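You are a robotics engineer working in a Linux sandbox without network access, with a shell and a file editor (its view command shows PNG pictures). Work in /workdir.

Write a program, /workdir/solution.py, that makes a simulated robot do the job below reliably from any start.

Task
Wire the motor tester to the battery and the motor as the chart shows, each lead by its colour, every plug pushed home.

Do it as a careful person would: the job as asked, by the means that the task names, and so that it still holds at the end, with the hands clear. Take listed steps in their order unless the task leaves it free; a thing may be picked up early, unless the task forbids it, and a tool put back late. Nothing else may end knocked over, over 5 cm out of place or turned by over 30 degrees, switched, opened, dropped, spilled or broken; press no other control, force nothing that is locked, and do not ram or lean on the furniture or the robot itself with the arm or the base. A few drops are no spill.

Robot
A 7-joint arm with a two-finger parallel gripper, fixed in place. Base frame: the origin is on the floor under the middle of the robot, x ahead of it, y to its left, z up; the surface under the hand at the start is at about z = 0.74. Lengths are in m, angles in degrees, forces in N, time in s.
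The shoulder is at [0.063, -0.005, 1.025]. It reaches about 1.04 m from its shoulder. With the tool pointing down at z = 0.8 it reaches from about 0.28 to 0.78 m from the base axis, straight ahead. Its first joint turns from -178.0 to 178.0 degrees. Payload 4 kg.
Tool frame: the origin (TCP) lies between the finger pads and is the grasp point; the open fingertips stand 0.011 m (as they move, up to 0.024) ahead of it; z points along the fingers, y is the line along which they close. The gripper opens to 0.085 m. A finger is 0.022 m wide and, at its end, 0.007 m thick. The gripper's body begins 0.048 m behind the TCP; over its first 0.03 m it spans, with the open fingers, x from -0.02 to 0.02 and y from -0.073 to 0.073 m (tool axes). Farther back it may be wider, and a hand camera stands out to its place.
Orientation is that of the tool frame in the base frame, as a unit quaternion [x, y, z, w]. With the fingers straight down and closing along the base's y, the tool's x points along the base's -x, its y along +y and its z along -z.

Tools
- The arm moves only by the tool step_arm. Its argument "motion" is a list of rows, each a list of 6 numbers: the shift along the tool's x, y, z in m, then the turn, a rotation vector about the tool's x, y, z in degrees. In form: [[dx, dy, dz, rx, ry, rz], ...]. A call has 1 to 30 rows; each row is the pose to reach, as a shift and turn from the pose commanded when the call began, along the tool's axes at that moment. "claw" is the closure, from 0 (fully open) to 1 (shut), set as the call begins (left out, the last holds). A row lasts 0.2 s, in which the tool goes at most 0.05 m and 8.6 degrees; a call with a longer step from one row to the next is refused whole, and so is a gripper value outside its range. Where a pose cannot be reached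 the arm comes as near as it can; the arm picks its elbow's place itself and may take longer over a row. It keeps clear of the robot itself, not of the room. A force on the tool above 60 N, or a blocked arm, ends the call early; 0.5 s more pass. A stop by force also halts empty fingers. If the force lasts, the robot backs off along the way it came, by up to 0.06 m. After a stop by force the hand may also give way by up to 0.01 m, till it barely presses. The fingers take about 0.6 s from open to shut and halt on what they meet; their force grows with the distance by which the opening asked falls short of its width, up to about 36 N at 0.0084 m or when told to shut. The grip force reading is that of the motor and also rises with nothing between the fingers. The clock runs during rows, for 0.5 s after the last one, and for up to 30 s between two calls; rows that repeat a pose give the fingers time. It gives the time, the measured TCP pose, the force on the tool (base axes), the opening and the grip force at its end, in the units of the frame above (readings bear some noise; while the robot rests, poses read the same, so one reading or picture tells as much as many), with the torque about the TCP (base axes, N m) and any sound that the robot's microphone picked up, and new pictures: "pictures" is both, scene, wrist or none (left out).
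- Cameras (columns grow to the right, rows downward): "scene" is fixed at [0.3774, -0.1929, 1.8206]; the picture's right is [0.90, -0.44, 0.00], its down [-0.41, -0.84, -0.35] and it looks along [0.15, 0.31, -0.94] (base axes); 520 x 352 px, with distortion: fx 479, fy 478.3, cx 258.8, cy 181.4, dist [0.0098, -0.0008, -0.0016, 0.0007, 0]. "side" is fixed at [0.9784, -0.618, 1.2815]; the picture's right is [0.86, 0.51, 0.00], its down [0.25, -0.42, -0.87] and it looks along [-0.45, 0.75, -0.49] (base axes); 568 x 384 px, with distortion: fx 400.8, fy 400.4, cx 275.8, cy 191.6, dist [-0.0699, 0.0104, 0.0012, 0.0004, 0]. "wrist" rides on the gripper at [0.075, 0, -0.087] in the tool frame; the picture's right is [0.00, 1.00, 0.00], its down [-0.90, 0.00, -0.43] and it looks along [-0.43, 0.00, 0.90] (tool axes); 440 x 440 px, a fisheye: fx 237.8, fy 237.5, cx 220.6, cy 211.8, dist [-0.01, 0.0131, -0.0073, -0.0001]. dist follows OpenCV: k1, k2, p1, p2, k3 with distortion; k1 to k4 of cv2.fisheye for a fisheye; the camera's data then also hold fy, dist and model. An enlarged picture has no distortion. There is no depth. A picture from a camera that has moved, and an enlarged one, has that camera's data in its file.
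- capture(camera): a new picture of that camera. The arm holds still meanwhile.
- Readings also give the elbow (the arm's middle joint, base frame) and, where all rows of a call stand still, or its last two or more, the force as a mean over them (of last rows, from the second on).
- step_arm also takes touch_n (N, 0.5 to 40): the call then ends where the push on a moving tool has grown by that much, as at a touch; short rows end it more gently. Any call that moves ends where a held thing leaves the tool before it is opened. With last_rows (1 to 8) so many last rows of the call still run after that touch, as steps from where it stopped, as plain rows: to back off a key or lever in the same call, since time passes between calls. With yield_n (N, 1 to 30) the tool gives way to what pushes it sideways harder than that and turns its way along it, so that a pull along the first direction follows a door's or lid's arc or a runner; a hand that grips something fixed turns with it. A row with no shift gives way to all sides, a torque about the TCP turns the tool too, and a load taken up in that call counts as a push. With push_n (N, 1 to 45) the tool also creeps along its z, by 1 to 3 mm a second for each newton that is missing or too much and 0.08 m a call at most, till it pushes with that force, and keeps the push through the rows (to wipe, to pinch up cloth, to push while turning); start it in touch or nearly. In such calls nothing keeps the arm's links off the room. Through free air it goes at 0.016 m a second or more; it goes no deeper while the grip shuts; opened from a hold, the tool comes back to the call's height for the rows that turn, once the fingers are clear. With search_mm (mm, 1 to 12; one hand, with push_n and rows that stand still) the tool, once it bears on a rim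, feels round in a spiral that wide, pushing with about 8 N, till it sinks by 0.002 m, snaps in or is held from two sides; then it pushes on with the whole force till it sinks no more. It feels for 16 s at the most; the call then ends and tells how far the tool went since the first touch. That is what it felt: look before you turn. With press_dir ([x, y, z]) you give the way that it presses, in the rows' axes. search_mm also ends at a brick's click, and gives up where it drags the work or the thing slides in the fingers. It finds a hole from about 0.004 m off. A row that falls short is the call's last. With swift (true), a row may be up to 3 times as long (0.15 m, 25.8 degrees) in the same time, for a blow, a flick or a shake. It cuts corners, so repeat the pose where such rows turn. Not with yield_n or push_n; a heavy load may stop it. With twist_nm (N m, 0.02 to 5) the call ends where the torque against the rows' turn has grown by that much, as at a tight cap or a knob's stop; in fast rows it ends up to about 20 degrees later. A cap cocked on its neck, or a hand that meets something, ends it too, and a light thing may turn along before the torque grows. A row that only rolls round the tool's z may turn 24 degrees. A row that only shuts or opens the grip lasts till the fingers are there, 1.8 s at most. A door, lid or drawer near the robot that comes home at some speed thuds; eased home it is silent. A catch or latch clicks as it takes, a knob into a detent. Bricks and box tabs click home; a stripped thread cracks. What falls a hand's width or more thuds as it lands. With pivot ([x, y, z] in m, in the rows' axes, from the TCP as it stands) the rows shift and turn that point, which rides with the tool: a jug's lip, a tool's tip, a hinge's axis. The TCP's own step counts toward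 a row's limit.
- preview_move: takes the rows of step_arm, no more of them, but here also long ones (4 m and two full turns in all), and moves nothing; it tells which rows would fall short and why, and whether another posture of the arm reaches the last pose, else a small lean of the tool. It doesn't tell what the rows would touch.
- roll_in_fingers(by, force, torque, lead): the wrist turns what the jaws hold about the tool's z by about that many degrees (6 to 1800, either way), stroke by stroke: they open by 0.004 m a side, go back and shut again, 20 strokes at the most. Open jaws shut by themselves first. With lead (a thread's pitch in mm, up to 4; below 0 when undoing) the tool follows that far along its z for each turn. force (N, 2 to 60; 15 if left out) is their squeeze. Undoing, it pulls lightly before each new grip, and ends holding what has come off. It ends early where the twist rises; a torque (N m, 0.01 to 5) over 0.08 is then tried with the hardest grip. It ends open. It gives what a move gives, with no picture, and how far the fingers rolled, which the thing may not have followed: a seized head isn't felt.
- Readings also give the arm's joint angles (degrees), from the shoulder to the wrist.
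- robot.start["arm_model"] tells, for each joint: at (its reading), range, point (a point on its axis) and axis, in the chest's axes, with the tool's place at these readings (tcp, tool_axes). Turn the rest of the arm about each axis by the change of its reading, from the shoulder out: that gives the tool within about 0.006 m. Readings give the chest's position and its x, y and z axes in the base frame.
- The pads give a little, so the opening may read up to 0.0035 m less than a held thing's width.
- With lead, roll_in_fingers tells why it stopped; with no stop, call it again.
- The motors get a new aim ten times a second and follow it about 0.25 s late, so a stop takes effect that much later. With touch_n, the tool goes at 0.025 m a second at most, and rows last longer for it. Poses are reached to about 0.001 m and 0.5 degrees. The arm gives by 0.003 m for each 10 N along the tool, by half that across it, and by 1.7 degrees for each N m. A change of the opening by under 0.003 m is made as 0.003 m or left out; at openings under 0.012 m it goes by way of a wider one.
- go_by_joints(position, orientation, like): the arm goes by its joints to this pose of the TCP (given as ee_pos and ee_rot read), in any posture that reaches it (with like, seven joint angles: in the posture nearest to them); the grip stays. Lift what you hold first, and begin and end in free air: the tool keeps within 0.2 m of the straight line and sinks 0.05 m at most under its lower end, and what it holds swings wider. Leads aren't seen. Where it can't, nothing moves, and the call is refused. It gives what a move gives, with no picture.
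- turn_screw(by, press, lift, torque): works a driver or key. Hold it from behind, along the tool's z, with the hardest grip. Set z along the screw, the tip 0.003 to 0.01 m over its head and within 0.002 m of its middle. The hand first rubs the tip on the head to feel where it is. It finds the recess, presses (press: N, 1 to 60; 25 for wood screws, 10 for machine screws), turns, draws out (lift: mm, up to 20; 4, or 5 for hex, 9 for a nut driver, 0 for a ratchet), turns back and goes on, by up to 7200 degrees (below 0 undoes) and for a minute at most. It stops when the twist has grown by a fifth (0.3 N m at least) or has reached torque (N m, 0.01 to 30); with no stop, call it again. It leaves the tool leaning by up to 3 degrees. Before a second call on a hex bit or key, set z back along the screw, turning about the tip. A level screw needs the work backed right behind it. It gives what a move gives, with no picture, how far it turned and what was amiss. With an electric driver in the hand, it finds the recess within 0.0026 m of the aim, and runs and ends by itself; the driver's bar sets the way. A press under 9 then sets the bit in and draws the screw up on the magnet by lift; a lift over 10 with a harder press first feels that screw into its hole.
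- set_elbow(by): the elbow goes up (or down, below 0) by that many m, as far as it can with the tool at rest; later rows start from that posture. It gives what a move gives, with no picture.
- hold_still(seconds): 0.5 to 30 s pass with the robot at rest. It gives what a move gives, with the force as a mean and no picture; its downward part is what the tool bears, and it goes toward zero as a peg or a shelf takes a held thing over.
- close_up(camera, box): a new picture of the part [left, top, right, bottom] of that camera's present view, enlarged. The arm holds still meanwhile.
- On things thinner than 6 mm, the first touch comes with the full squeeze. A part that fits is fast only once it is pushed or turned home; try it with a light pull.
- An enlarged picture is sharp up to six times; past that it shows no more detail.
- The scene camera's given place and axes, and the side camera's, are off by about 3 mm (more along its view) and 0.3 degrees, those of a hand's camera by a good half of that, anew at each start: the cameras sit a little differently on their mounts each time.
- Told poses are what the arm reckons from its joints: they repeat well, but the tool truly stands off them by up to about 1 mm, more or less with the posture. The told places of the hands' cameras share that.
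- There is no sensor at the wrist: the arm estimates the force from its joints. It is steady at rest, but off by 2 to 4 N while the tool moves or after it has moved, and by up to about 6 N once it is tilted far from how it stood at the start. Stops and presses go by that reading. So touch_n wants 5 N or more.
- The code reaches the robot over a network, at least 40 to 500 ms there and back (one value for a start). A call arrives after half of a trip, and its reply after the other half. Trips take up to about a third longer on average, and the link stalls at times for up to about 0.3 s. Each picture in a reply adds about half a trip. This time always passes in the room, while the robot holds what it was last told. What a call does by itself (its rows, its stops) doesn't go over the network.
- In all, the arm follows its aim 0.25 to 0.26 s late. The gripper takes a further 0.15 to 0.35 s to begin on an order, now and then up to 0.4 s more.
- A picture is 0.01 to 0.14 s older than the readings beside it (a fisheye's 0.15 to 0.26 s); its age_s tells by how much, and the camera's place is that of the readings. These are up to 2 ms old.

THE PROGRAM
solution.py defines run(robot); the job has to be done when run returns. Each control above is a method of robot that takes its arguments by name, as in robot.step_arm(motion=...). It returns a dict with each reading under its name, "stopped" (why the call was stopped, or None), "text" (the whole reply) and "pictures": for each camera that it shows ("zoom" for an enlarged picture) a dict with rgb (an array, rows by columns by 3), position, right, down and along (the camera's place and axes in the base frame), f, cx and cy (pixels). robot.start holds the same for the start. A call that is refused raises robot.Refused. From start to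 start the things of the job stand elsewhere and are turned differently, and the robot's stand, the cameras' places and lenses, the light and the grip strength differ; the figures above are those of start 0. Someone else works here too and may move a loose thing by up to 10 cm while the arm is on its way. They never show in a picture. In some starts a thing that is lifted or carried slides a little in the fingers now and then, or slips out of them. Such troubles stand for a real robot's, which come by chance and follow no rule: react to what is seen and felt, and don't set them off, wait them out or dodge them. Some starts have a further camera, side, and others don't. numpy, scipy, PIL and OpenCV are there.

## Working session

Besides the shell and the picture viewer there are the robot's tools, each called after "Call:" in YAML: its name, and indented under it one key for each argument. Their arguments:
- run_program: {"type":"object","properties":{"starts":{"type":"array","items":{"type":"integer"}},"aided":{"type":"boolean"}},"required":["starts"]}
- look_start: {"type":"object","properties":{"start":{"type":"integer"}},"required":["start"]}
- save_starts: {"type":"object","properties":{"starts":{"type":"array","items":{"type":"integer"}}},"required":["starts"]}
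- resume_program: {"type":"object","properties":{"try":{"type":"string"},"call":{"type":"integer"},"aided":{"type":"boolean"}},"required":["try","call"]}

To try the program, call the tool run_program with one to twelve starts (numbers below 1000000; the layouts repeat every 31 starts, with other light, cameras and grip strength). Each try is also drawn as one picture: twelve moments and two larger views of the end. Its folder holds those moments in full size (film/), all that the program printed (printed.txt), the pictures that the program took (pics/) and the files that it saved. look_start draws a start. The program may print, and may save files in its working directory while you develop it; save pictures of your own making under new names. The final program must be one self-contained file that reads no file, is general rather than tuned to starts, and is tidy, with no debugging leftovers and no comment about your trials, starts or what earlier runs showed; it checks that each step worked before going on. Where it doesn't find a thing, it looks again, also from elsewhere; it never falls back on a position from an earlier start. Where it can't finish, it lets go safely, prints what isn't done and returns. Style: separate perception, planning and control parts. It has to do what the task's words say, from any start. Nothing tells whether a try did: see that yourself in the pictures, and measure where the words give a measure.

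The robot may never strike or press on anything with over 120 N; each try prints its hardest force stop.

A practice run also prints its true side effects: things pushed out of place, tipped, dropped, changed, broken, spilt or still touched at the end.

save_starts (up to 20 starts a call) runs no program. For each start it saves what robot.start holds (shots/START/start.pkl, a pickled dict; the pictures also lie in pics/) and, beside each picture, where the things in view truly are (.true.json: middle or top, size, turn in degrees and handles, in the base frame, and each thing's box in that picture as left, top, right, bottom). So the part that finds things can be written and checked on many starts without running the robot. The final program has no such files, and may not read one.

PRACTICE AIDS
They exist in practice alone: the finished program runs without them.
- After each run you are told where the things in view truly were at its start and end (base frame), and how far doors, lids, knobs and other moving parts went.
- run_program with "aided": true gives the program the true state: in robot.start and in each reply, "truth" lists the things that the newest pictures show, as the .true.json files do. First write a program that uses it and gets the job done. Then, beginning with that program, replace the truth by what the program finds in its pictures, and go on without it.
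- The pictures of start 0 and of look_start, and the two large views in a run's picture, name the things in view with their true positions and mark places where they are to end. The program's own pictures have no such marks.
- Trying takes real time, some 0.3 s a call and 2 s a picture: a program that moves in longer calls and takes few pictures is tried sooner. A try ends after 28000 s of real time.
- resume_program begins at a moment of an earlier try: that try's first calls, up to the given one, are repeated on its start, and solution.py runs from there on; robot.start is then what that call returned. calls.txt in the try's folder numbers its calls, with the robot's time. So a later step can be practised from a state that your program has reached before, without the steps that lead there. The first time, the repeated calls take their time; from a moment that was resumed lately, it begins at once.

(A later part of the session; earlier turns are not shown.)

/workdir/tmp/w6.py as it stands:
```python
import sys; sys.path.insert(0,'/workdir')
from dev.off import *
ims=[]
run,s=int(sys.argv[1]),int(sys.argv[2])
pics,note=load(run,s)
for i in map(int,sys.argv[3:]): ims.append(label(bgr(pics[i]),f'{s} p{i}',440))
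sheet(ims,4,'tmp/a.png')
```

Call:
run_program:
  starts: [92,123]

```text
start 92: the program ran to its end; ended at 1413 s after 642 calls; force stops 0; side effects: none; picture: runs/037_start92/film.png
truly, at the start (base frame, m): black lead middle [0.292, 0.365, 0.743]; black plug middle [0.216, 0.511, 0.746], turned 54.0 degrees; black plug middle [0.368, 0.218, 0.746], turned 131.0 degrees; red lead middle [0.38, 0.416, 0.743]; red plug middle [0.306, 0.573, 0.746], turned 52.0 degrees; red plug middle [0.466, 0.262, 0.746], turned 78.0 degrees; blue lead middle [0.667, 0.071, 0.743]; blue plug middle [0.556, 0.176, 0.746], turned -134.0 degrees; blue plug middle [0.782, -0.03, 0.746], turned 48.0 degrees; yellow lead middle [0.477, 0.073, 0.743]; yellow plug middle [0.34, 0.14, 0.746], turned -116.0 degrees; yellow plug middle [0.615, 0.006, 0.746], turned 178.0 degrees; orange lead middle [0.562, 0.058, 0.743]; orange plug middle [0.447, 0.158, 0.746], turned 48.0 degrees; orange plug middle [0.674, -0.047, 0.746], turned -180.0 degrees
truly, at the end (base frame, m): black lead middle [0.439, 0.338, 0.79]; black plug middle [0.457, 0.426, 0.78], turned -16.0 degrees; black plug middle [0.501, 0.305, 0.774], turned 140.0 degrees; red lead middle [0.382, 0.38, 0.79]; red plug middle [0.477, 0.33, 0.774], turned 135.0 degrees; red plug middle [0.376, 0.506, 0.78], turned 76.0 degrees; blue lead middle [0.55, 0.159, 0.763]; blue plug middle [0.535, 0.271, 0.774], turned -17.0 degrees; blue plug middle [0.665, 0.141, 0.774], turned -73.0 degrees; yellow lead middle [0.575, 0.17, 0.782]; yellow plug middle [0.559, 0.246, 0.774], turned -42.0 degrees; yellow plug middle [0.689, 0.117, 0.774], turned 70.0 degrees; orange lead middle [0.599, 0.107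, 0.766]; orange plug middle [0.584, 0.222, 0.774], turned 75.0 degrees; orange plug middle [0.714, 0.092, 0.774], turned -85.0 degrees; wiring chart middle [0.636, 0.522, 0.873], turned -52.0 degrees
The red lead to the tester: something is in the fingers' way.
The red lead to the tester: something is in the fingers' way.
The red lead to the battery: the lead is caught on something.
The red lead to the battery: the lead is caught on something.
The red lead to the battery: the lead is caught on something.
seated 10 cpu 55

start 123: the program ran to its end; ended at 1438 s after 919 calls; force stops 0; side effects: none; picture: runs/037_start123/film.png
truly, at the start (base frame, m): black lead middle [0.292, 0.365, 0.743]; black plug middle [0.216, 0.511, 0.746], turned 54.0 degrees; black plug middle [0.368, 0.218, 0.746], turned 131.0 degrees; red lead middle [0.38, 0.416, 0.743]; red plug middle [0.306, 0.573, 0.746], turned 52.0 degrees; red plug middle [0.466, 0.262, 0.746], turned 78.0 degrees; blue lead middle [0.667, 0.071, 0.743]; blue plug middle [0.556, 0.176, 0.746], turned -134.0 degrees; blue plug middle [0.782, -0.03, 0.746], turned 48.0 degrees; yellow lead middle [0.477, 0.073, 0.743]; yellow plug middle [0.34, 0.14, 0.746], turned -116.0 degrees; yellow plug middle [0.615, 0.006, 0.746], turned 178.0 degrees; orange lead middle [0.562, 0.058, 0.743]; orange plug middle [0.447, 0.158, 0.746], turned 48.0 degrees; orange plug middle [0.674, -0.047, 0.746], turned -180.0 degrees; wiring chart middle [0.636, 0.522, 0.873], turned -52.0 degrees
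truly, at the end (base frame, m): black lead middle [0.429, 0.342, 0.787]; black plug middle [0.457, 0.425, 0.78], turned -16.0 degrees; black plug middle [0.501, 0.304, 0.774], turned -41.0 degrees; red lead middle [0.458, 0.285, 0.787]; red plug middle [0.412, 0.388, 0.759], turned -178.0 degrees; red plug middle [0.477, 0.329, 0.774], turned 137.0 degrees; blue lead middle [0.551, 0.159, 0.763]; blue plug middle [0.535, 0.271, 0.774], turned 47.0 degrees; blue plug middle [0.665, 0.141, 0.774], turned -97.0 degrees; yellow lead middle [0.576, 0.175, 0.781]; yellow plug middle [0.559, 0.246, 0.774], turned -30.0 degrees; yellow plug middle [0.689, 0.117, 0.774], turned -32.0 degrees; orange lead middle [0.599, 0.107, 0.766]; orange plug middle [0.584, 0.222, 0.774], turned 123.0 degrees; orange plug middle [0.714, 0.092, 0.774], turned -46.0 degrees; wiring chart middle [0.636, 0.522, 0.873], turned -52.0 degrees
 hold of the lead.
The red lead to the battery: there is no way to take hold of the lead.
The red lead to the battery: there is no way to take hold of the lead.
The red lead to the battery: there is no way to take hold of the lead.
The red lead to the battery: there is no way to take hold of the lead.
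The red lead to the battery: there is no way to take hold of the lead.
The red lead to the battery: there is no way to take hold of the lead.
The red lead to the battery: there is no way to take hold of the lead.
The red lead to the battery: there is no way to take hold of the lead.
The red lead to the battery: there is no way to take hold of the lead.
The red lead to the battery: there is no way to take hold of the lead.
The red lead to the battery: there is no way to take hold of the lead.
The red lead to the battery: there is no way to take hold of the lead.
The red lead to the battery: there is no way to take hold of the lead.
The red lead to the battery: there is no way to take hold of the lead.
The red lead to the battery: there is no way to take hold of the lead.
The red lead to the battery: there is no way to take hold of the lead.
The red lead to the battery: there is no way to take hold of the lead.
The red lead to the battery: there is no way to take hold of the lead.
The red lead to the battery: there is no way to take hold of the lead.
The red lead to the battery: there is no way to take hold of the lead.
The red lead to the battery: there is no way to take hold of the lead.
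The red lead to the battery: there is no way to take hold of the lead.
The red lead to the battery: there is no way to take hold of the lead.
The red lead to the battery: there is no way to take hold of the lead.
The red lead to the battery: there is no way to take hold of the lead.
The red lead to the battery: there is no way to take hold of the lead.
The red lead to the battery: there is no way to take hold of the lead.
The red lead to the battery: there is no way to take hold of the lead.
The red lead to the battery: there is no way to take hold of the lead.
The red lead to the battery: there is no way to take hold of the lead.
The red lead to the battery: there is no way to take hold of the lead.
The red lead to the battery: there is no way to take hold of the lead.
The red lead to the battery: there is no way to take hold of the lead.
The red lead to the battery: there is no way to take hold of the lead.
Not done: the red lead is not home in the battery.
seated 9 cpu 80
```

```bash
cd /workdir && for s in 92 123; do grep -v "down err\|] out \|thud\|put back\|survey\|inspect\|STOP\|take None" runs/037_start$s/ev.txt | cut -c1-100 | awk '/attempt red/{f=1} f' | sed 's/ \[[-0-9, ]*\]\?$//' | head -50; echo; done
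```

```text
[258|527|p81] == attempt red 2
[281|568|p91] TROUBLE something is in the fingers' way
[283|571|p91] == attempt red 2
[306|613|p101] TROUBLE something is in the fingers' way
[308|616|p101] == attempt red 2
[332|659|p111] take tilt 10 open 20 sink 4.7 cost 58 turn 116 end 0 roll 0 w 11.6 to [-82, 0, 34]
[337|685|p111] push 4 tip [2.34, 0.44, -3.03] ang 4.8 heard: snap |  w 7.6
[339|688|p111] == attempt black 3
[357|717|p117] take tilt 10 open 20 sink 4.7 cost 0 turn 108 end -0 roll 0 w 11.6 to [-47, 0, 34]
[362|737|p117] push 4 tip [-0.2, 0.53, 0.87] ang 2.5 heard: snap |  w 11.6
[364|740|p117] == attempt black 1
[382|772|p123] take tilt 45 open 20 sink 4.7 cost 1 turn 41 end 120 roll 0 w 11.6 to [-164, 44, 30] 
[387|792|p123] push 4 tip [0.29, -0.36, 1.57] ang 0.9 heard: snap |  w 11.6
[389|795|p123] == attempt red 0
[407|832|p129] take tilt 35 open 20 sink 4.7 cost 9 turn 125 end -150 roll 0 w 11.6 to
[410|851|p129] TROUBLE the lead is caught on something
[412|854|p129] == attempt red 0
[430|897|p135] take tilt 45 open 20 sink 4.7 cost 2 turn 6 end 120 roll 0 w 12.5 to [-278, 44, 30]
[433|915|p135] TROUBLE the lead is caught on something
[435|918|p135] == attempt red 0
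[453|956|p141] take tilt 45 open 20 sink 4.7 cost 2 turn 14 end 120 roll 0 w 12.5 to [-278, 44, 30] 
[456|974|p141] TROUBLE the lead is caught on something
[458|978|p141] ODD untangle 0
[458|978|p141] ODD regrip 2 0.0
[466|997|p141] HEARD step_arm heard: pop
[477|1022|p145] drag red
[488|1049|p147] take tilt 0 open 20 sink 4.7 cost 7 turn 0 end -134 roll 0 w 12.5 to
[492|1072|p147] == attempt red 2
[499|1085|p151] drag red
[510|1109|p153] take tilt 0 open 14 sink 4.7 cost 0 turn 0 end -96 roll 0 w 2.6 to [-195, -122, 6]
[513|1119|p153] == attempt red 2
[531|1153|p159] take tilt 10 open 20 sink 4.7 cost 6 turn 121 end 0 roll 0 w 12.5 to [-82, 0, 34]
[536|1171|p159] push 4 tip [0.4, 0.56, 1.45] ang 1.8 heard: snap |  w 12.5
[538|1175|p159] == attempt red 0
[545|1181|p163] drag red
[556|1207|p165] take tilt 0 open 14 sink 3.2 cost 0 turn 18 end -80 roll 0 w 3.3 to [-300, -76, 6]
[559|1218|p165] == attempt red 0
[566|1226|p169] drag red
[577|1252|p171] take tilt 0 open 14 sink 4.7 cost 1 turn 22 end -75 roll 0 w 3.3 to [-231, -77, 6]
[580|1263|p171] == attempt red 0
[587|1270|p175] drag red
[598|1297|p177] take tilt 0 open 14 sink 4.7 cost 0 turn 76 end 130 roll 0 w 3.3 to [-197, -133, 6] 
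[601|1307|p177] == attempt red 0
[619|1350|p183] take tilt 45 open 20 sink 4.7 cost 9 turn -84 end 120 roll 0 w 11.6 to
[624|1371|p183] push 4 tip [-0.16, -0.04, 1.21] ang 0.9 heard: snap |  w 11.6

[258|484|p81] == attempt red 2
[282|523|p91] take tilt 10 open 20 sink 4.7 cost 50 turn 116 end 0 roll 0 w 11.6 to [-82, 0, 34]
[284|539|p91] TROUBLE the plug slipped out of the fingers
[286|542|p91] == attempt red 2
[293|547|p95] drag red
[304|566|p97] take tilt 0 open 14 sink 4.7 cost 2 turn 0 end -76 roll 0 w 2.9 to [30, -192, 6]
[307|579|p97] == attempt red 2
[325|614|p103] take tilt 10 open 20 sink 4.7 cost 7 turn 262 end 0 roll 0 w 11.6 to [-82, 0, 34]
[331|638|p103] push 4 tip [-0.03, -0.25, 0.82] ang 3.0 heard: snap |  w 11.6
[333|641|p103] == attempt black 3
[351|669|p109] take tilt 10 open 20 sink 4.7 cost 0 turn 107 end 0 roll 0 w 11.6 to [-47, 0, 34]
[356|687|p109] push 4 tip [-0.45, -0.39, 0.55] ang 1.5 heard: snap |  w 11.6
[358|690|p109] == attempt black 1
[376|723|p115] take tilt 45 open 20 sink 4.7 cost 1 turn 41 end 120 roll 0 w 11.6 to [-164, 44, 30] 
[381|742|p115] push 4 tip [0.8, 0.36, 0.56] ang 1.5 heard: snap |  w 11.6
[383|744|p115] == attempt red 0
[390|755|p119] drag red
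[401|777|p121] take tilt 0 open 20 sink 4.7 cost 46 turn 48 end 137 roll 0 w 11.6 to
[406|792|p121] == attempt red 0
[413|802|p125] drag red
[424|821|p127] take tilt 0 open 14 sink 4.7 cost 1 turn -104 end -171 roll 0 w 3.2 to
[429|836|p127] == attempt red 0
[447|868|p133] take tilt 45 open 16 sink 4.7 cost 5 turn 38 end 120 roll 0 w 11.6 to [-278, 44, 30] 
[448|879|p133] TROUBLE the plug slipped out of the fingers
[450|882|p133] == attempt red 0
[457|892|p137] drag red
[457|892|p137] TROUBLE there is no way to take hold of the lead
[459|897|p137] == attempt red 0
[465|899|p141] drag red
[465|899|p141] TROUBLE there is no way to take hold of the lead
[467|904|p141] == attempt red 0
[473|907|p145] drag red
[473|907|p145] TROUBLE there is no way to take hold of the lead
[475|912|p145] == attempt red 0
[481|914|p149] drag red
[481|914|p149] TROUBLE there is no way to take hold of the lead
[483|919|p149] == attempt red 0
[489|922|p153] drag red
[489|922|p153] TROUBLE there is no way to take hold of the lead
[491|926|p153] == attempt red 0
[497|929|p157] drag red
[497|929|p157] TROUBLE there is no way to take hold of the lead
[499|934|p157] == attempt red 0
[505|936|p161] drag red
[512|951|p163] TROUBLE the lead is not where it seemed to be
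[514|954|p163] == attempt red 0
[521|962|p167] drag red
[521|962|p167] TROUBLE there is no way to take hold of the lead
[523|967|p167] == attempt red 0
[529|969|p171] drag red
```

```bash
cd /workdir && python tmp/w6.py 37 123 113 123 133 135; grep "survey" runs/037_start123/ev.txt | sed -n '17,20p'
```

```text
[457|892|p137] survey 1 red:[-164,-13]
[465|899|p141] survey 1 red:[-164,-13]
[473|907|p145] survey 1 red:[-164,-13]
[481|914|p149] survey 1 red:[-164,-13]
```

View /workdir/tmp/a.png

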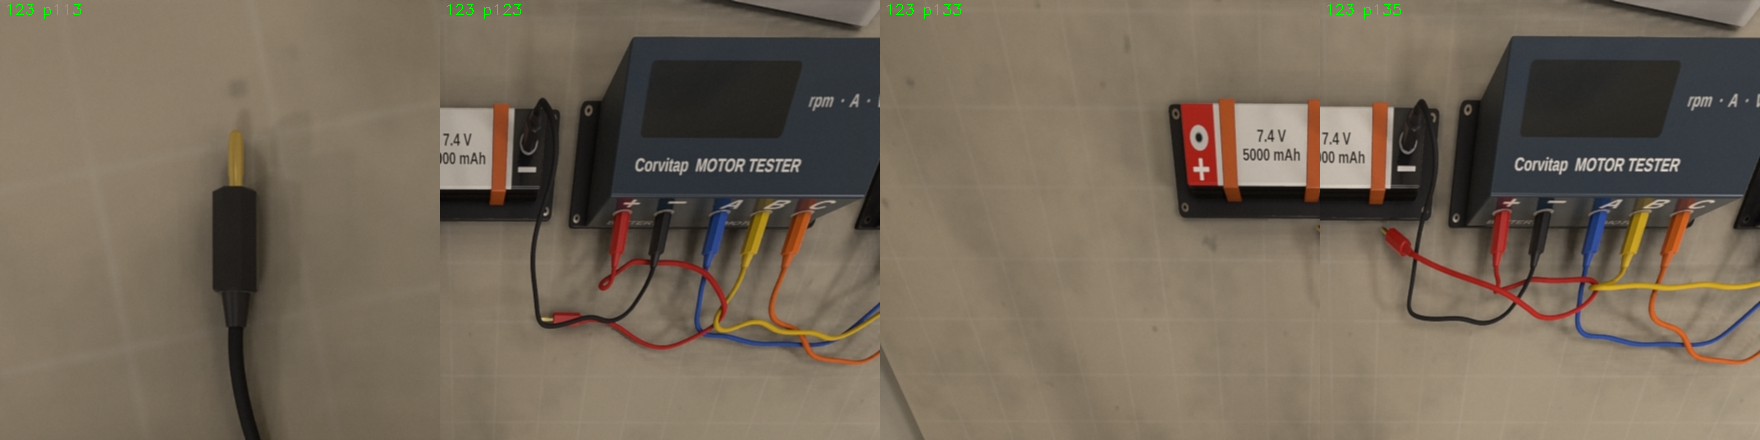

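```bash
cd /workdir && wc -l src/*.py && cat src/00_head.py src/10_kin.py src/11_hand.py src/20_view.py
```

```text
  123 src/00_head.py
   62 src/10_kin.py
   37 src/11_hand.py
   60 src/20_view.py
  111 src/21_rings.py
   43 src/22_bench.py
  294 src/23_plugs.py
   25 src/24_chart.py
   78 src/30_plan.py
  384 src/31_transfer.py
   70 src/40_control.py
  340 src/50_job.py
 1627 total
"""Wire the motor tester to the battery and to the motor, as the chart shows.

Parts: geometry and models, perception, planning, control, and the job itself.
Lengths are in metres and angles in degrees.
"""
import copy
import functools
import itertools
import math
from collections import Counter
from typing import Callable, NamedTuple

import cv2
import numpy as np
from scipy.optimize import least_squares
from scipy.sparse.csgraph import shortest_path
from scipy.spatial import KDTree
from scipy.spatial.transform import Rotation

MM = 0.001
UP = np.array([0.0, 0.0, 1.0])
TABLE = 0.74
COLOURS = ("red", "orange", "yellow", "blue", "black")

# A plug, measured along its axis from the front of its body.
PLUG_RADIUS = 5.7 * MM
PIN_LENGTH = 16 * MM
BODY_LENGTH = 27.5 * MM
SLEEVE_END = -36.5 * MM
CABLE_RADIUS = 2 * MM
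LEAD_LENGTH = 0.275  # the least, from a plug's sleeve to the middle of the other plug

# The finger pads, in the tool frame, when nearly shut.
PAD_END = 23.5 * MM
PAD_HALF_WIDTH = 11 * MM
FULL_OPENING = 85 * MM

# The devices in their own frames (mm): x to the right, y to the back, z up from the table.
# "blocks" are boxes (x0, x1, y0, y1, height) that hold the device.
DEVICES = {
    "tester": dict(sockets=[(-82, 0, 34), (-47, 0, 34), (0, 0, 34), (35, 0, 34), (70, 0, 34)], inward=(0, 1, 0),
                   blocks=[(-104, 92, 0, 81, 62), (-119, 108, -2, 83, 5)]),
    "motor": dict(sockets=[(-35, 0, 34), (0, 0, 34), (35, 0, 34)], inward=(0, 1, 0),
                  blocks=[(-56, 56, 0, 31, 62), (-50, 42, 30, 77, 94), (-71, 71, -2, 79, 5)]),
    "battery": dict(sockets=[(-57, 0, 30), (57, 0, 30)], inward=(0, 0, -1),
                    blocks=[(-70, 70, -29, 21, 30), (-86, 86, -39, 32, 5)]),
}
RING_RADIUS = 7.5 * MM


class Trouble(Exception):
    """A step did not work."""


# ======================================================================================
# Geometry and models
# ======================================================================================

class Pose(NamedTuple):
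    p: np.ndarray
    R: np.ndarray

    def apply(self, points):
        return self.p + np.asarray(points) @ self.R.T

    def local(self, points):
        return (np.asarray(points) - self.p) @ self.R

    def shifted(self, by):
        return Pose(self.p + by, self.R)

    def then(self, other):
        return Pose(self.apply(other.p), self.R @ other.R)

    def inverse(self):
        return Pose(-self.p @ self.R, self.R.T)


def unit(v):
    return np.asarray(v, float) / np.linalg.norm(v, axis=-1, keepdims=True)


def level(heading):
    return np.array([math.cos(math.radians(heading)), math.sin(math.radians(heading)), 0.0])


def heading_of(v):
    return math.degrees(math.atan2(v[1], v[0]))


def wrap(angle):
    return (angle + 180) % 360 - 180


def excess(value, limit):
    return np.maximum(value - limit, 0)


def on_table(x, y, heading, z):
    return Pose(np.array([x, y, z]), np.column_stack([level(heading), level(heading + 90), UP]))


def hand_axes(heading, tilt, lean=0.0):
    """Tool axes: camera side to the heading, fingertips tilted that way, then leaned sideways."""
    return Rotation.from_euler("ZXY", [heading, 180 + lean, tilt], degrees=True).as_matrix()


def turn_between(a, b):
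    return Rotation.from_matrix(a.T @ b).as_rotvec(degrees=True)


def straight(a, b, step=0.03, turn=7.0):
    """Poses after a, up to b."""
    w = turn_between(a.R, b.R)
    n = max(1, math.ceil(np.linalg.norm(b.p - a.p) / step), math.ceil(np.linalg.norm(w) / turn))
    return [Pose(a.p + (b.p - a.p) * k / n, a.R @ Rotation.from_rotvec(w * k / n, degrees=True).as_matrix())
            for k in range(1, n + 1)]


def grid(*axes):
    return np.array(list(itertools.product(*axes)), float)


class Kinematics:
    """Forward and inverse kinematics of the arm, for batches of postures (degrees)."""

    def __init__(self, start):
        model = start["arm_model"]
        chest = np.array(start["chest position"])
        axes = np.array(start["chest axes"]).T
        self.zero = np.array(model["at"])
        self.low, self.high = np.array(model["range"]).T
        self.points = chest + np.array(model["point"]) @ axes.T
        self.axes = np.array([unit(axes @ a) for a in model["axis"]])
        self.tcp = chest + axes @ model["tcp"]
        self.tool = axes @ np.array(model["tool_axes"]).T
        self.skew = np.array([np.cross(np.eye(3), a) for a in self.axes])

    def forward(self, q):
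        """Tool position, tool axes, joint points and joint axes."""
        angle = np.radians(q - self.zero)[:, :, None, None]
        turns = np.eye(3) + np.sin(angle) * self.skew + (1 - np.cos(angle)) * (self.skew @ self.skew)
        R, t = np.tile(np.eye(3), (len(q), 1, 1)), np.zeros((len(q), 3))
        points, axes = np.zeros((2, len(q), 7, 3))
        for j in range(7):
            points[:, j], axes[:, j] = R @ self.points[j] + t, R @ self.axes[j]
            R = R @ turns[:, j]
            t = points[:, j] - R @ self.points[j]
        return R @ self.tcp + t, R @ self.tool, points, axes

    def solve(self, q, p, R, rounds):
        """Least-motion steps to the pose; gives the postures and whether they reach it."""
        for k in range(rounds + 1):
            at, tool, points, axes = self.forward(q)
            error = np.hstack([p - at, 0.3 * Rotation.from_matrix(R @ tool.transpose(0, 2, 1)).as_rotvec()])
            if k == rounds:
                return q, np.linalg.norm(error, axis=1) < 0.002
            J = np.concatenate([np.cross(axes, at[:, None] - points), 0.3 * axes], axis=2)
            J *= np.clip(self.margin(q) / 20, 0.15, 1)[:, :, None]
            gram = J.transpose(0, 2, 1) @ J + 1e-4 * np.eye(6)
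            step = np.degrees(J @ np.linalg.solve(gram, error[:, :, None]))[:, :, 0]
            step *= np.clip(self.margin(q) / 20, 0.15, 1)
            step /= np.maximum(1, np.abs(step).max(axis=1, keepdims=True) / 25)
            q = np.clip(q + step, self.low, self.high)

    def drift(self, q, offsets):
        """What takes the hand from where the readings put it to where it is, if they are off by the offsets."""
        p, R, _, _ = self.forward(np.array([q + offsets, q]))
        return Pose(p[0], R[0]).then(Pose(p[1], R[1]).inverse())

    def margin(self, q):
        return np.minimum(q - self.low, self.high - q)

    def postures(self, p, R):
        """Postures that reach the pose, with the elbow and the wrist set in different ways."""
        azimuth = math.degrees(math.atan2(p[1], p[0] - self.points[0, 0]))
        seeds = np.array([[azimuth + 0.6 * swing, 40, swing, 90, roll, bend, spin]
                          for swing in (0, -35, 35, -70, 70)
                          for roll, bend in ((-0.7 * swing, 60), (math.copysign(180, swing) - 0.7 * swing, -60))
                          for spin in (-120, 0, 120)], float)
        q, reached = self.solve(np.clip(seeds, self.low + 10, self.high - 10), p, R, 25)
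        q = q[reached]
        return q[[k for k in range(len(q)) if not (np.abs(q[:k] - q[k]).max(axis=1) < 15).any()]]


class Block(NamedTuple):
    """A box between two corners that are given in the frame of its pose."""
    pose: Pose
    low: np.ndarray
    high: np.ndarray

    def distance(self, points):
        local = self.pose.local(points)
        gaps = np.maximum(self.low - local, local - self.high)
        return np.linalg.norm(np.maximum(gaps, 0), axis=-1) + np.minimum(gaps.max(axis=-1), 0)

    def corners(self):
        return self.pose.apply(grid(*zip(self.low, self.high)))


def block(pose, x0, x1, y0, y1, z0, z1):
    """A block with its bounds in mm."""
    return Block(pose, np.array([x0, y0, z0]) * MM, np.array([x1, y1, z1]) * MM)


def clearance(points, blocks):
    return min((b.distance(points).min() for b in blocks), default=math.inf)


@functools.cache
def hand_points(opening):
    """Points on the outside of the fingers, the gripper's body and the cameras, in the tool frame."""
    half, points = opening / MM / 2, []
    for z in (23.5, 19.5, 13, 7, 1, -5, -10, -15, -20, -28, -36, -46, -58, -70, -82):
        wide = np.interp(z, (-46, -36, -5, 1), (20, 14, 14, 11))
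        outer = np.interp(z, (-82, -70, -20, -5, 19.5, 23.5), (45, 66, half + 33, half + 15, half + 14, half + 7))
        points.append(grid((-wide, 0, wide), (-outer, -half, half, outer), (z,)))
    points.append([[*(47 * level(angle)[:2]), z] for angle in range(0, 360, 30) for z in range(-95, -200, -25)])
    points.append(grid((-57, -33), (-15, 0, 15), (-75, -98, -122)))
    points.append(grid((60, 79, 98), (-20, 0, 20), (-78, -100, -122)))
    points.append(grid((35, 58, 82), (-47, -24, 0, 24, 47), (-128, -152, -175)))
    return np.vstack(points) * MM
# ======================================================================================
# Perception
# ======================================================================================

class View:
    """A picture with its camera; the camera's frame has x to the right, y down, z ahead."""

    def __init__(self, picture, joints=None):
        self.joints = joints
        axes = np.column_stack([picture[key] for key in ("right", "down", "along")])
        self.rgb = np.asarray(picture["rgb"])
        self.pose = Pose(np.array(picture["position"], float), Rotation.from_matrix(axes).as_matrix())
        self.focal = np.array([picture["f"], picture.get("fy", picture["f"])], float)
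        self.centre = np.array([picture["cx"], picture["cy"]], float)
        self.fisheye = picture["dist"] if picture.get("model") == "fisheye" else None

    def pixels(self, local):
        """Pixels of points that are given in the camera's frame."""
        xy, z = local[..., :2], local[..., 2:]
        if self.fisheye is None:
            return self.centre + self.focal * xy / np.maximum(z, 1e-6)
        r = np.maximum(np.linalg.norm(xy, axis=-1, keepdims=True), 1e-9)
        angle = np.arctan2(r, z)
        return self.centre + self.focal * xy / r * angle * np.polyval([*self.fisheye[::-1], 1], angle ** 2)

    def project(self, points):
        return self.pixels(self.pose.local(points))

    def inside(self, pixels, border=1):
        return ((pixels >= border) & (pixels < np.array(self.rgb.shape[1::-1]) - 1 - border)).all(axis=-1)

    def on_plane(self, pixels, z):
        """Where the rays of an undistorted picture meet the level z."""
        xy = (np.asarray(pixels, float) - self.centre) / self.focal
        rays = np.concatenate([xy, np.ones_like(xy[..., :1])], axis=-1) @ self.pose.R.T
        return self.pose.p + rays * (z - self.pose.p[2]) / np.minimum(rays[..., 2:], -1e-6)

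    def covered(self, blocks):
        """The mask of the pixels that the blocks hide."""
        mask = np.zeros(self.rgb.shape[:2], np.uint8)
        for corners in (b.corners() for b in blocks):
            if self.pose.local(corners)[:, 2].min() > 0.02:
                cv2.fillConvexPoly(mask, cv2.convexHull(self.project(corners).round().astype(np.int32)), 1)
        return mask > 0


def sample(image, pixels):
    """Bilinear samples at pixels of any shape."""
    flat = np.asarray(pixels, np.float32).reshape(-1, 2)
    padded = np.zeros((-(-len(flat) // 1024) * 1024, 2), np.float32)
    padded[:len(flat)] = flat
    values = cv2.remap(image, padded.reshape(-1, 1024, 2), None, cv2.INTER_LINEAR, borderMode=cv2.BORDER_REPLICATE)
    return values.reshape(-1, *image.shape[2:])[:len(flat)].reshape(*np.shape(pixels)[:-1], *image.shape[2:])


def disc(radius):
    size = 2 * max(1, round(radius)) + 1
    return cv2.getStructuringElement(cv2.MORPH_ELLIPSE, (size, size))
```

```bash
cd /workdir && cat src/21_rings.py src/22_bench.py src/23_plugs.py
```

```text
# ---- Sockets and devices ---------------------------------------------------------------

class Ring(NamedTuple):
    view: View
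    pixel: np.ndarray
    point: np.ndarray
    redness: float


def ring_outline(white, hole, radius):
    """The ellipse round a dark spot that has a white ring of about that radius, or None."""
    angles = np.linspace(0, 2 * np.pi, 48, endpoint=False)
    rays = np.column_stack([np.cos(angles), np.sin(angles)])
    reach = np.linspace(0, 1.7 * radius, 70)
    profiles = sample(white, hole + rays[:, None] * reach[:, None])
    outline = []
    for ray, profile in zip(rays, profiles):
        fallen = np.flatnonzero((profile < 0.8 * np.maximum.accumulate(profile))
                                & (np.maximum.accumulate(profile) > 1.15 * profile[0] + 5))
        if len(fallen):
            top = profile[:fallen[0]].argmax()
            half = (profile[top] + profile[fallen[0]:fallen[0] + 8].min()) / 2
            k = top + np.argmax(profile[top:] < half)
            outline.append(hole + ray * np.interp(half, profile[[k, k - 1]], reach[[k, k - 1]]))
    outline = kept = np.array(outline, np.float32)
    for tolerance in (0.2, 0.1, 0.06, 0.05):
        if len(kept) < 32:
            return None
        centre, axes, angle = cv2.fitEllipse(kept)
        half_axes = np.maximum(np.array(axes) / 2, 1e-3)
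        offsets = (outline - centre) @ on_table(0, 0, angle, 0).R[:2, :2] / half_axes
        kept = outline[np.abs(np.linalg.norm(offsets, axis=1) - 1) < tolerance]
    if len(kept) < 36 or np.linalg.norm(hole - centre) > 0.25 * half_axes.max():
        return None
    return np.array(centre), half_axes


def find_rings(view):
    """The white rings of the sockets in an enlarged picture."""
    height = TABLE + DEVICES["tester"]["sockets"][0][2] * MM

    def expected_radius(pixel):
        return view.focal[0] * RING_RADIUS / view.pose.local(view.on_plane(pixel, height))[2]

    white = cv2.GaussianBlur(view.rgb.min(axis=2).astype(np.float32), (0, 0), 0.7)
    radius = np.clip(expected_radius(np.array(white.shape[::-1]) / 2), 6, 60)
    smooth = cv2.GaussianBlur(white, (0, 0), radius / 12)
    pits = cv2.morphologyEx(smooth, cv2.MORPH_CLOSE, disc(0.55 * radius)) - smooth
    pits = cv2.GaussianBlur(pits, (0, 0), radius / 10)
    rows, cols = np.nonzero((pits > 14) & (pits == cv2.dilate(pits, disc(0.4 * radius))))
    rings = []
    for k in np.argsort(-pits[rows, cols])[:150]:
        hole = np.array([cols[k], rows[k]], float)
        radius = expected_radius(hole)
        found = ring_outline(white, hole, radius) if radius > 5 and view.inside(hole, radius) else None
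        if found is None or not 0.75 < found[1].max() / radius < 1.3:
            continue
        if all(np.linalg.norm(found[0] - ring.pixel) > radius for ring in rings):
            around = found[0] + 1.3 * found[1].max() * unit(grid((-1, -0.4, 0.4, 1), (-1, -0.4, 0.4, 1)))
            red, green, _ = np.median(sample(view.rgb, around), axis=0)
            rings.append(Ring(view, found[0], view.on_plane(found[0], height), (red - green) / (red + green + 20)))
    return rings


def socket_places(name):
    return np.array(DEVICES[name]["sockets"], float) * MM


def match_device(name, rings, needed):
    """The device's pose from the spacing of its sockets, and the rings that are left over."""
    model, best = socket_places(name), None
    points = np.array([ring.point for ring in rings]).reshape(-1, 3) * [1, 1, 0]
    for (i, first), (j, second) in itertools.permutations(enumerate(rings), 2):
        span = points[j] - points[i]
        if name == "battery":
            plausible = first.redness > second.redness + 0.2
        else:
            plausible = np.cross(points[i] - first.view.pose.p, span)[2] < 0
        for a, b in itertools.combinations(range(len(model)), 2):
            if not plausible or abs(np.linalg.norm(span) / (model[b, 0] - model[a, 0]) - 1) > 0.07:
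                continue
            origin = (points[i] + points[j]) / 2 - unit(span) * (model[a, 0] + model[b, 0]) / 2
            pose = on_table(*origin[:2], heading_of(span), TABLE)
            gaps = np.linalg.norm((pose.apply(model) * [1, 1, 0])[:, None] - points, axis=2)
            misses = np.minimum(gaps.min(axis=1), 5 * MM)
            if (misses < 5 * MM).sum() >= needed and (best is None or misses.sum() < best[0]):
                best = misses.sum(), pose, [r for r, gap in zip(rings, gaps.min(axis=0)) if gap > 12 * MM]
    return (None, rings) if best is None else best[1:]


def match_covered_battery(tester, rings):
    """The pose of a battery that stands square beside the tester and shows only one socket, or None."""
    rings = [ring for ring in rings if tester.local(ring.point)[0] < -0.12]
    counts = [sum(np.linalg.norm(ring.point - other.point) < 12 * MM for other in rings) for ring in rings]
    if max(counts, default=0) < 2:
        return None
    ring = rings[np.argmax(counts)]
    origin = ring.point - tester.R @ socket_places("battery")[0 if ring.redness > 0.3 else 1]
    return Pose(np.array([*origin[:2], TABLE]), tester.R)


def match_devices(rings, lenient):
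    """Rough poses of the three devices, or None."""
    poses = {}
    for name, needed in (("tester", 4), ("battery", 2), ("motor", 3)):
        poses[name], rings = match_device(name, rings, needed)
    if lenient and poses["tester"] and not poses["battery"]:
        poses["battery"] = match_covered_battery(poses["tester"], rings)
    return poses if all(poses.values()) else None


class Calibration(NamedTuple):
    """How far the joints' readings are off, and the camera from its given place on the hand."""
    joints: np.ndarray
    camera: Pose

    def corrected(self, kinematics, view):
        return kinematics.drift(view.joints, self.joints).then(view.pose).then(self.camera)


def refine_devices(rough, rings, kinematics):
    """The device poses and the calibration that fit the sightings of the sockets best.

    Also gives, for each device, the number of its sockets whose places two sightings or more bear out.
    """
    sightings = [(name, place, ring) for name, pose in rough.items() for place in socket_places(name) for ring in rings
                 if np.linalg.norm((ring.point - pose.apply(place))[:2]) < 15 * MM]

    def unpack(x):
        poses = {name: on_table(*(pose.p[:2] + MM * d[:2]), heading_of(pose.R[:, 0]) + d[2], TABLE + MM * d[3])
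                 for (name, pose), d in zip(rough.items(), x[13:].reshape(-1, 4))}
        return poses, Calibration(x[:7], Pose(MM * x[7:10], Rotation.from_rotvec(x[10:13], degrees=True).as_matrix()))

    def misses(x):
        poses, calibration = unpack(x)
        cameras = {view: calibration.corrected(kinematics, view) for view in {ring.view for ring in rings}}
        local = [cameras[ring.view].local(poses[name].apply(place)) for name, place, ring in sightings]
        return np.array([(ring.view.pixels(p) - ring.pixel) * p[2] / ring.view.focal
                         for p, (_, _, ring) in zip(local, sightings)]).reshape(-1, 2)

    def residuals(x):
        poses = unpack(x)[0]
        askew = heading_of(poses["tester"].R.T @ poses["battery"].R[:, 0])
        return np.concatenate([misses(x).ravel() / (0.25 * MM), x / spread, [askew]])

    spread = np.array([0.1] * 7 + [1.5] * 3 + [0.15] * 3 + [30, 30, 20, 0.3] * len(rough))
    x = 0 * spread
    for tolerance in (2 * MM, 1 * MM):
        x = least_squares(residuals, x, loss="soft_l1", max_nfev=60).x
        sightings = [sighting for sighting, miss in zip(sightings, misses(x)) if np.linalg.norm(miss) < tolerance]
    counts = Counter((name, place[0]) for name, place, _ in sightings)
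    return *unpack(x), Counter(name for (name, _), count in counts.items() if count >= 2)


# ---- Colours ---------------------------------------------------------------------------

HUES = {"red": (-45, 14), "orange": (14, 67), "yellow": (67, 112), "blue": (-150, -60)}
LYING = TABLE + PLUG_RADIUS
FINGER_ROW = 0.06


def balanced(rgb):
    """The picture's colours in units of its plain, light background."""
    pixels = rgb[::3, ::3].reshape(-1, 3).astype(np.float32)
    high, low = pixels.max(axis=1), pixels.min(axis=1)
    plain = (low > 0.45 * high) & (high > 0.55 * np.percentile(high, 90))
    return rgb.astype(np.float32) / np.maximum(np.median(pixels[plain] if plain.any() else pixels, axis=0), 1)


def ramp(values, zero, one):
    return np.clip((values - zero) / (one - zero), 0, 1)


def shades(colours):
    """For each lead's colour, for the pins' gold and for any colour, how much each pixel shows it (0 to 1)."""
    colours = cv2.GaussianBlur(colours, (0, 0), 0.7)
    red, green, blue = np.moveaxis(colours, 2, 0)
    light = colours.max(axis=2)
    purity = np.hypot(red - green, green - blue) / (light + 0.15)
    hue = np.degrees(np.arctan2(green - blue, red - green))
    coloured = ramp(purity, 0.16, 0.34)
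    maps = {name: coloured * ramp(np.minimum(hue - low, high - hue), -4, 4) for name, (low, high) in HUES.items()}
    plain = ((light > 0.6) & (purity < 0.12)).astype(np.float32)
    size = (max(light.shape) // 4 | 1,) * 2
    light = light * (cv2.blur(plain, size) + 0.02) / (cv2.blur(light * plain, size) + 0.02)
    maps["black"] = ramp(light, 0.7, 0.5) * (1 - coloured)
    maps["gold"] = np.maximum(ramp(purity, 0.08, 0.2) * ramp(np.abs(hue - 78), 40, 25), ramp(light, 1.15, 1.3))
    maps["any"] = np.maximum(coloured, maps["black"])
    return {name: values.astype(np.float32) for name, values in maps.items()}


class Sight:
    """What a view shows of the leads."""

    def __init__(self, view, colours=None):
        self.view = view
        self.maps = shades(balanced(view.rgb) if colours is None else colours)

    def shows(self, name, points):
        pixels = self.view.project(points)
        return sample(self.maps[name], pixels) * self.view.inside(pixels)


def from_above(tiles, frame, half_size):
    """Joins pictures taken from one place into a sight straight down on the area round the frame's origin."""
    eye = tiles[0].pose.p
    focal = (eye[2] - LYING) / (0.7 * MM)
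    width, height = (2 * np.array(half_size) / (0.7 * MM)).astype(int)
    offset = frame.local(eye)[:2] * [1, -1] / (0.7 * MM)
    view = View(dict(rgb=np.ones((height, width, 3), np.float32), position=eye, right=frame.R[:, 0], down=-frame.R[:, 1],
                     along=-UP, f=focal, cx=width / 2 + offset[0], cy=height / 2 + offset[1]))
    points = view.on_plane(np.dstack(np.meshgrid(np.arange(width), np.arange(height))), LYING)
    for tile in sorted(tiles, key=lambda tile: tile.focal[0]):
        pixels = tile.project(points)
        inside = tile.inside(pixels, 2) & (pixels[..., 1] < tile.centre[1] + FINGER_ROW * tile.focal[1])
        view.rgb[inside] = sample(balanced(tile.rgb), pixels[inside])
    return Sight(view, view.rgb)


# ---- Plugs and cables ------------------------------------------------------------------

class Piece(NamedTuple):
    """A plug's body or as long a piece of cable: its front, the way it points, and how well that fits the pictures."""
    front: np.ndarray
    axis: np.ndarray
    radius: float = PLUG_RADIUS
    match: float = 1.0

    def at(self, along):
        return self.front + along * self.axis

    @property
    def middle(self):
        return self.at(-BODY_LENGTH / 2)

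    @property
    def pitch(self):
        return math.degrees(math.asin(self.axis[2]))

    @property
    def is_plug(self):
        return self.radius == PLUG_RADIUS

    def turned_round(self):
        return self._replace(front=self.at(-BODY_LENGTH), axis=-self.axis)


def mirrored(half):
    return np.vstack([half, np.array(half) * [1, -1, 1, -1, 1, 1]])


# Points on outlines: along and across (mm), the outward way, the depth of an end face, and the weight.
PIN = mirrored([(s, 2, 0, 1, 0, 0.6) for s in (4, 7, 10, 13)] + [(16, 0.3, 1, 0, 0, 1.2)])
FRONT = mirrored([(0, 3.4, 1, 0, 4.4, 0.8), (0, 4.6, 1, 0, 3.3, 0.8)])
BODY = mirrored([(s, 5.9, 0, 1, 0, 1) for s in np.linspace(-25.5, -2, 7)])
REAR = mirrored([(-27.5, 4.9, -1, 0, -3, 0.8), (-32, 3.2, 0, 1, 0, 0.7), (-35, 2.7, 0, 1, 0, 0.7),
                 (-40, 2, 0, 1, 0, 0.5), (-44, 2, 0, 1, 0, 0.5)])
SHOULDER = mirrored([(s, 5.9, 0, 1, 0, 1) for s in (-20, -22.5, -25)]
                    + [(-27.2, 4.9, -1, 0, -1.5, 2), (-31, 3.3, 0, 1, 0, 1), (-34, 2.8, 0, 1, 0, 1)])
CABLE = mirrored([(s, 2, 0, 1, 0, 1) for s in np.linspace(-23.5, -4, 7)])


def outline_of(colour, radius):
    """The parts of the outline of a plug or a cable, each with its colour."""
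    return [(colour, np.vstack([FRONT, BODY, REAR])), ("gold", PIN)] if radius == PLUG_RADIUS else [(colour, CABLE)]


def outline_match(sight, outline, fronts, axes, gaps):
    """For each pose of a piece, the contrast (up to 1) across its outline, sampled at the gaps (mm) from it."""
    rays = unit(fronts - BODY_LENGTH / 2 * axes - sight.view.pose.p)
    across = np.cross(axes, rays)
    slant = np.abs((axes * rays).sum(axis=1)) / np.linalg.norm(across, axis=1)
    total = 0
    for name, part in outline:
        s, y, out_s, out_y, depth, weight = part.T
        for gap, sign in itertools.product(gaps, (-1, 1)):
            step = gap if sign > 0 else -np.minimum(gap, np.where(out_s, gap, np.abs(y) - 0.6))
            along = s + step * out_s + slant[:, None] * depth
            points = along[..., None] * axes[:, None] + (y + step * out_y)[:, None] * unit(across)[:, None]
            total = total - sign * sight.shows(name, fronts[:, None] + MM * points) @ weight
    return total / len(gaps) / sum(part[:, 5].sum() for _, part in outline)


def climb(score, start, steps, halvings):
    """The parameters with the best score near the start, and that score; score takes a batch."""
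    moves = grid(*[(0, -step, step) if step else (0,) for step in steps])
    best = np.array(start, float)
    for _ in range(halvings + 1):
        for _ in range(12):
            values = score(best + moves)
            best = best + moves[values.argmax()]
            if values.argmax() == 0:
                break
        moves = moves / 2
    return best, values.max()


def fronts_and_axes(middles, headings, pitches):
    heading, pitch = np.radians(headings), np.radians(pitches)
    axes = np.stack([np.cos(heading) * np.cos(pitch), np.sin(heading) * np.cos(pitch), np.sin(pitch)], axis=-1)
    return middles + BODY_LENGTH / 2 * axes, axes


def thickness_of(sight, colour, hidden):
    """How far (m) each pixel lies within a thing of that colour; hidden blocks and bulky things count as nothing."""
    view = sight.view
    solid = cv2.morphologyEx((sight.maps[colour] > 0.5).astype(np.uint8), cv2.MORPH_CLOSE, disc(1))
    solid[view.covered(hidden)] = 0
    pixel = view.pose.local(view.on_plane(np.array(solid.shape[::-1]) / 2, LYING))[2] / view.focal[0]
    thickness = cv2.distanceTransform(solid, cv2.DIST_L2, 5) * pixel
    off_bulk = cv2.distanceTransform((thickness < 12 * MM).astype(np.uint8), cv2.DIST_L2, 5) * pixel
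    return thickness * (off_bulk > 18 * MM)


def spread_out(points, spacing):
    """Those of the points that are not within the spacing of an earlier one that is kept."""
    kept = []
    while len(points):
        kept.append(points[0])
        points = points[np.linalg.norm(points - points[0], axis=1) > spacing]
    return np.array(kept).reshape(-1, 3)


def find_plugs(sight, colour, hidden):
    """The plugs of a colour that a sight shows, taken to lie flat; the best match comes first."""
    thickness = thickness_of(sight, colour, hidden)
    rows, cols = np.nonzero(thickness > 3.6 * MM)
    pixels = np.column_stack([cols, rows])[np.argsort(-thickness[rows, cols])]
    seeds = spread_out(sight.view.on_plane(pixels, LYING), 3 * MM)[:500]
    x = np.array([[*seed, heading, 0] for seed in seeds for heading in range(0, 360, 10)]).reshape(-1, 5)

    def score(x, gaps=(1.2, 2.6)):
        return outline_match(sight, outline_of(colour, PLUG_RADIUS), *fronts_and_axes(x[:, :3], *x[:, 3:].T), gaps)

    values, found = score(x, gaps=(3,)) if len(x) else np.zeros(1), []
    while values.max() > 0.3 and len(found) < 16:
        start = x[values.argmax()]
        values[(np.linalg.norm(x[:, :3] - start[:3], axis=1) < 8 * MM) & (np.abs(wrap(x[:, 3] - start[3])) < 45)] = 0
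        best, match = climb(score, start, (2 * MM, 2 * MM, 0, 5, 0), 2)
        found.append(Piece(*fronts_and_axes(best[:3], *best[3:]), match=match))
    return distinct([plug for plug in found if plug.match > 0.5])


def distinct(plugs):
    """The plugs by their match, without those that are a poorer sighting of another."""
    plugs = sorted(plugs, key=lambda plug: -plug.match)
    return [plug for k, plug in enumerate(plugs)
            if all(np.linalg.norm(plug.middle - other.middle) > 28 * MM for other in plugs[:k])]


def find_cable(sight, colour, hidden):
    """The fairly straight pieces of a lead's cable that a sight shows, taken to lie flat."""
    thickness = thickness_of(sight, colour, hidden)
    rows, cols = np.nonzero(thickness > 1.2 * MM)
    points = sight.view.on_plane(np.column_stack([cols, rows]), TABLE + CABLE_RADIUS)
    found = []
    for seed in spread_out(points, 8 * MM):
        near = points[np.linalg.norm(points - seed, axis=1) < 14 * MM]
        if len(near) > 10:
            (across, along), ways = np.linalg.eigh(np.cov(near[:, :2].T))
            if across < (1.6 * MM) ** 2 and along > (6 * MM) ** 2:
                front, axis = fronts_and_axes(near.mean(axis=0), heading_of(ways[:, 1]), 0)
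                match = outline_match(sight, outline_of(colour, CABLE_RADIUS), front[None], axis[None], gaps=(2, 4))[0]
                found.append(Piece(front, axis, CABLE_RADIUS, match))
    return [piece for piece in found if piece.match > 0.55]


def fit_piece(sights, colour, piece):
    """The piece's pose in space from sights that were taken from different places."""
    frame = on_table(*piece.middle[:2], heading_of(piece.axis), TABLE + piece.radius)
    outline = outline_of(colour, piece.radius)

    def poses(x):
        return fronts_and_axes(frame.apply(x[..., :3] * MM), heading_of(piece.axis) + x[..., 3], x[..., 4])

    def score(*gaps):
        return lambda x: np.mean([outline_match(sight, outline, *poses(x), gaps) for sight in sights], axis=0)

    slide, aside = (1, 0) if piece.is_plug else (0, 14)
    starts = grid((0,), np.arange(-aside, aside + 1, 2), np.arange(0, 2.5 * aside + 1, 4), (0,), (0,))
    best = starts[(score(2.6)(starts) - np.linalg.norm(starts, axis=1) / 200).argmax()]
    best, _ = climb(score(1.2, 2.6), best, (1.5 * slide, 1.5, 4, 4, 8 * slide), 1)
    best, match = climb(score(0.4, 0.9, 1.6), best, (0.5 * slide, 0.5, 1.5, 1.5, 4 * slide), 2)
    if best[2] < 1.5:
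        best, match = climb(score(0.4, 0.9, 1.6), best * [1, 1, 0, 1, 0], (0.5 * slide, 0.5, 0, 1.5, 0), 2)
    return Piece(*poses(best), piece.radius, match)


def stand_out(sight, colour, seat):
    """How far the plug in a socket stands out from home, or None if no plug of that colour is in it."""
    outs = np.arange(-3, 16, 0.25) * MM
    fronts, axes = seat.front - outs[:, None] * seat.axis, np.tile(seat.axis, (len(outs), 1))
    values = outline_match(sight, [(colour, SHOULDER)], fronts, axes, gaps=(0.6, 1.2, 2))
    return outs[values.argmax()] if values.max() > 0.3 else None


# ---- Leads -----------------------------------------------------------------------------

SURE = 0.65
LONGEST_HOP = 55 * MM


class Lead(NamedTuple):
    """A lead as it lies. Of its two ends a seated one comes first, and one that is not seen is guessed."""
    ends: np.ndarray
    plugs: dict  # the loose plugs that are seen, by the number of their end
    loose: tuple  # the numbers of the ends that are not seated
    pieces: list  # the plugs and pieces of cable by which it may be taken
    arcs: np.ndarray  # how far along the lead each piece lies from the two ends

    def shows(self, end):
        return end in self.plugs and self.plugs[end].match > SURE

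    def middles(self):
        return np.array([piece.middle for piece in self.pieces]).reshape(-1, 3)

    def touches(self, points):
        """Whether the points lie on or by the lead, as seen from above."""
        tree = KDTree(np.vstack([self.middles(), self.ends])[:, :2])
        return tree.query(points[..., :2], distance_upper_bound=15 * MM)[0] < math.inf

    def near(self, end):
        """The lead with only those pieces that are close to an end."""
        kept = np.flatnonzero(self.arcs[:, end] < 0.08)
        return self._replace(pieces=[self.pieces[k] for k in kept], arcs=self.arcs[kept])


def trace_lead(plugs, cable, root):
    """Links a lead's loose plugs and the root of its seated end, if any, with the pieces of its cable."""
    loose = (0, 1) if root is None else (1,)
    plugs = dict(zip(loose, distinct(plugs)))
    pieces = [*plugs.values(), *cable]
    points = np.array([root] * loose[0] + [piece.middle for piece in pieces])
    gaps = np.linalg.norm(points[:, None, :2] - points[:, :2], axis=2)
    ways = shortest_path(np.where(gaps < LONGEST_HOP, gaps, 0), directed=False)
    linked = np.where(ways < 1.5 * LEAD_LENGTH, ways, -1)
    known = loose[0] + len(plugs)
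    first = 0 if known else linked[(linked >= 0).sum(axis=1).argmax()].argmax()
    ends = [first, 1 if known == 2 else linked[first].argmax()]
    near = ways[loose[0]:, ends].min(axis=1, keepdims=True)
    far = np.maximum(np.maximum(linked, gaps)[loose[0]:, ends], LEAD_LENGTH - near)
    arcs = np.where(ways[loose[0]:, ends] == near, near, far)
    off_plugs = gaps[loose[0]:, loose[0]:known].min(axis=1, initial=math.inf)
    kept = [k for k, piece in enumerate(pieces) if near[k, 0] < LEAD_LENGTH
            and (piece.match > SURE if piece.is_plug else off_plugs[k] > 38 * MM)]
    return Lead(points[ends], plugs, loose, [pieces[k] for k in kept], arcs[kept])
```

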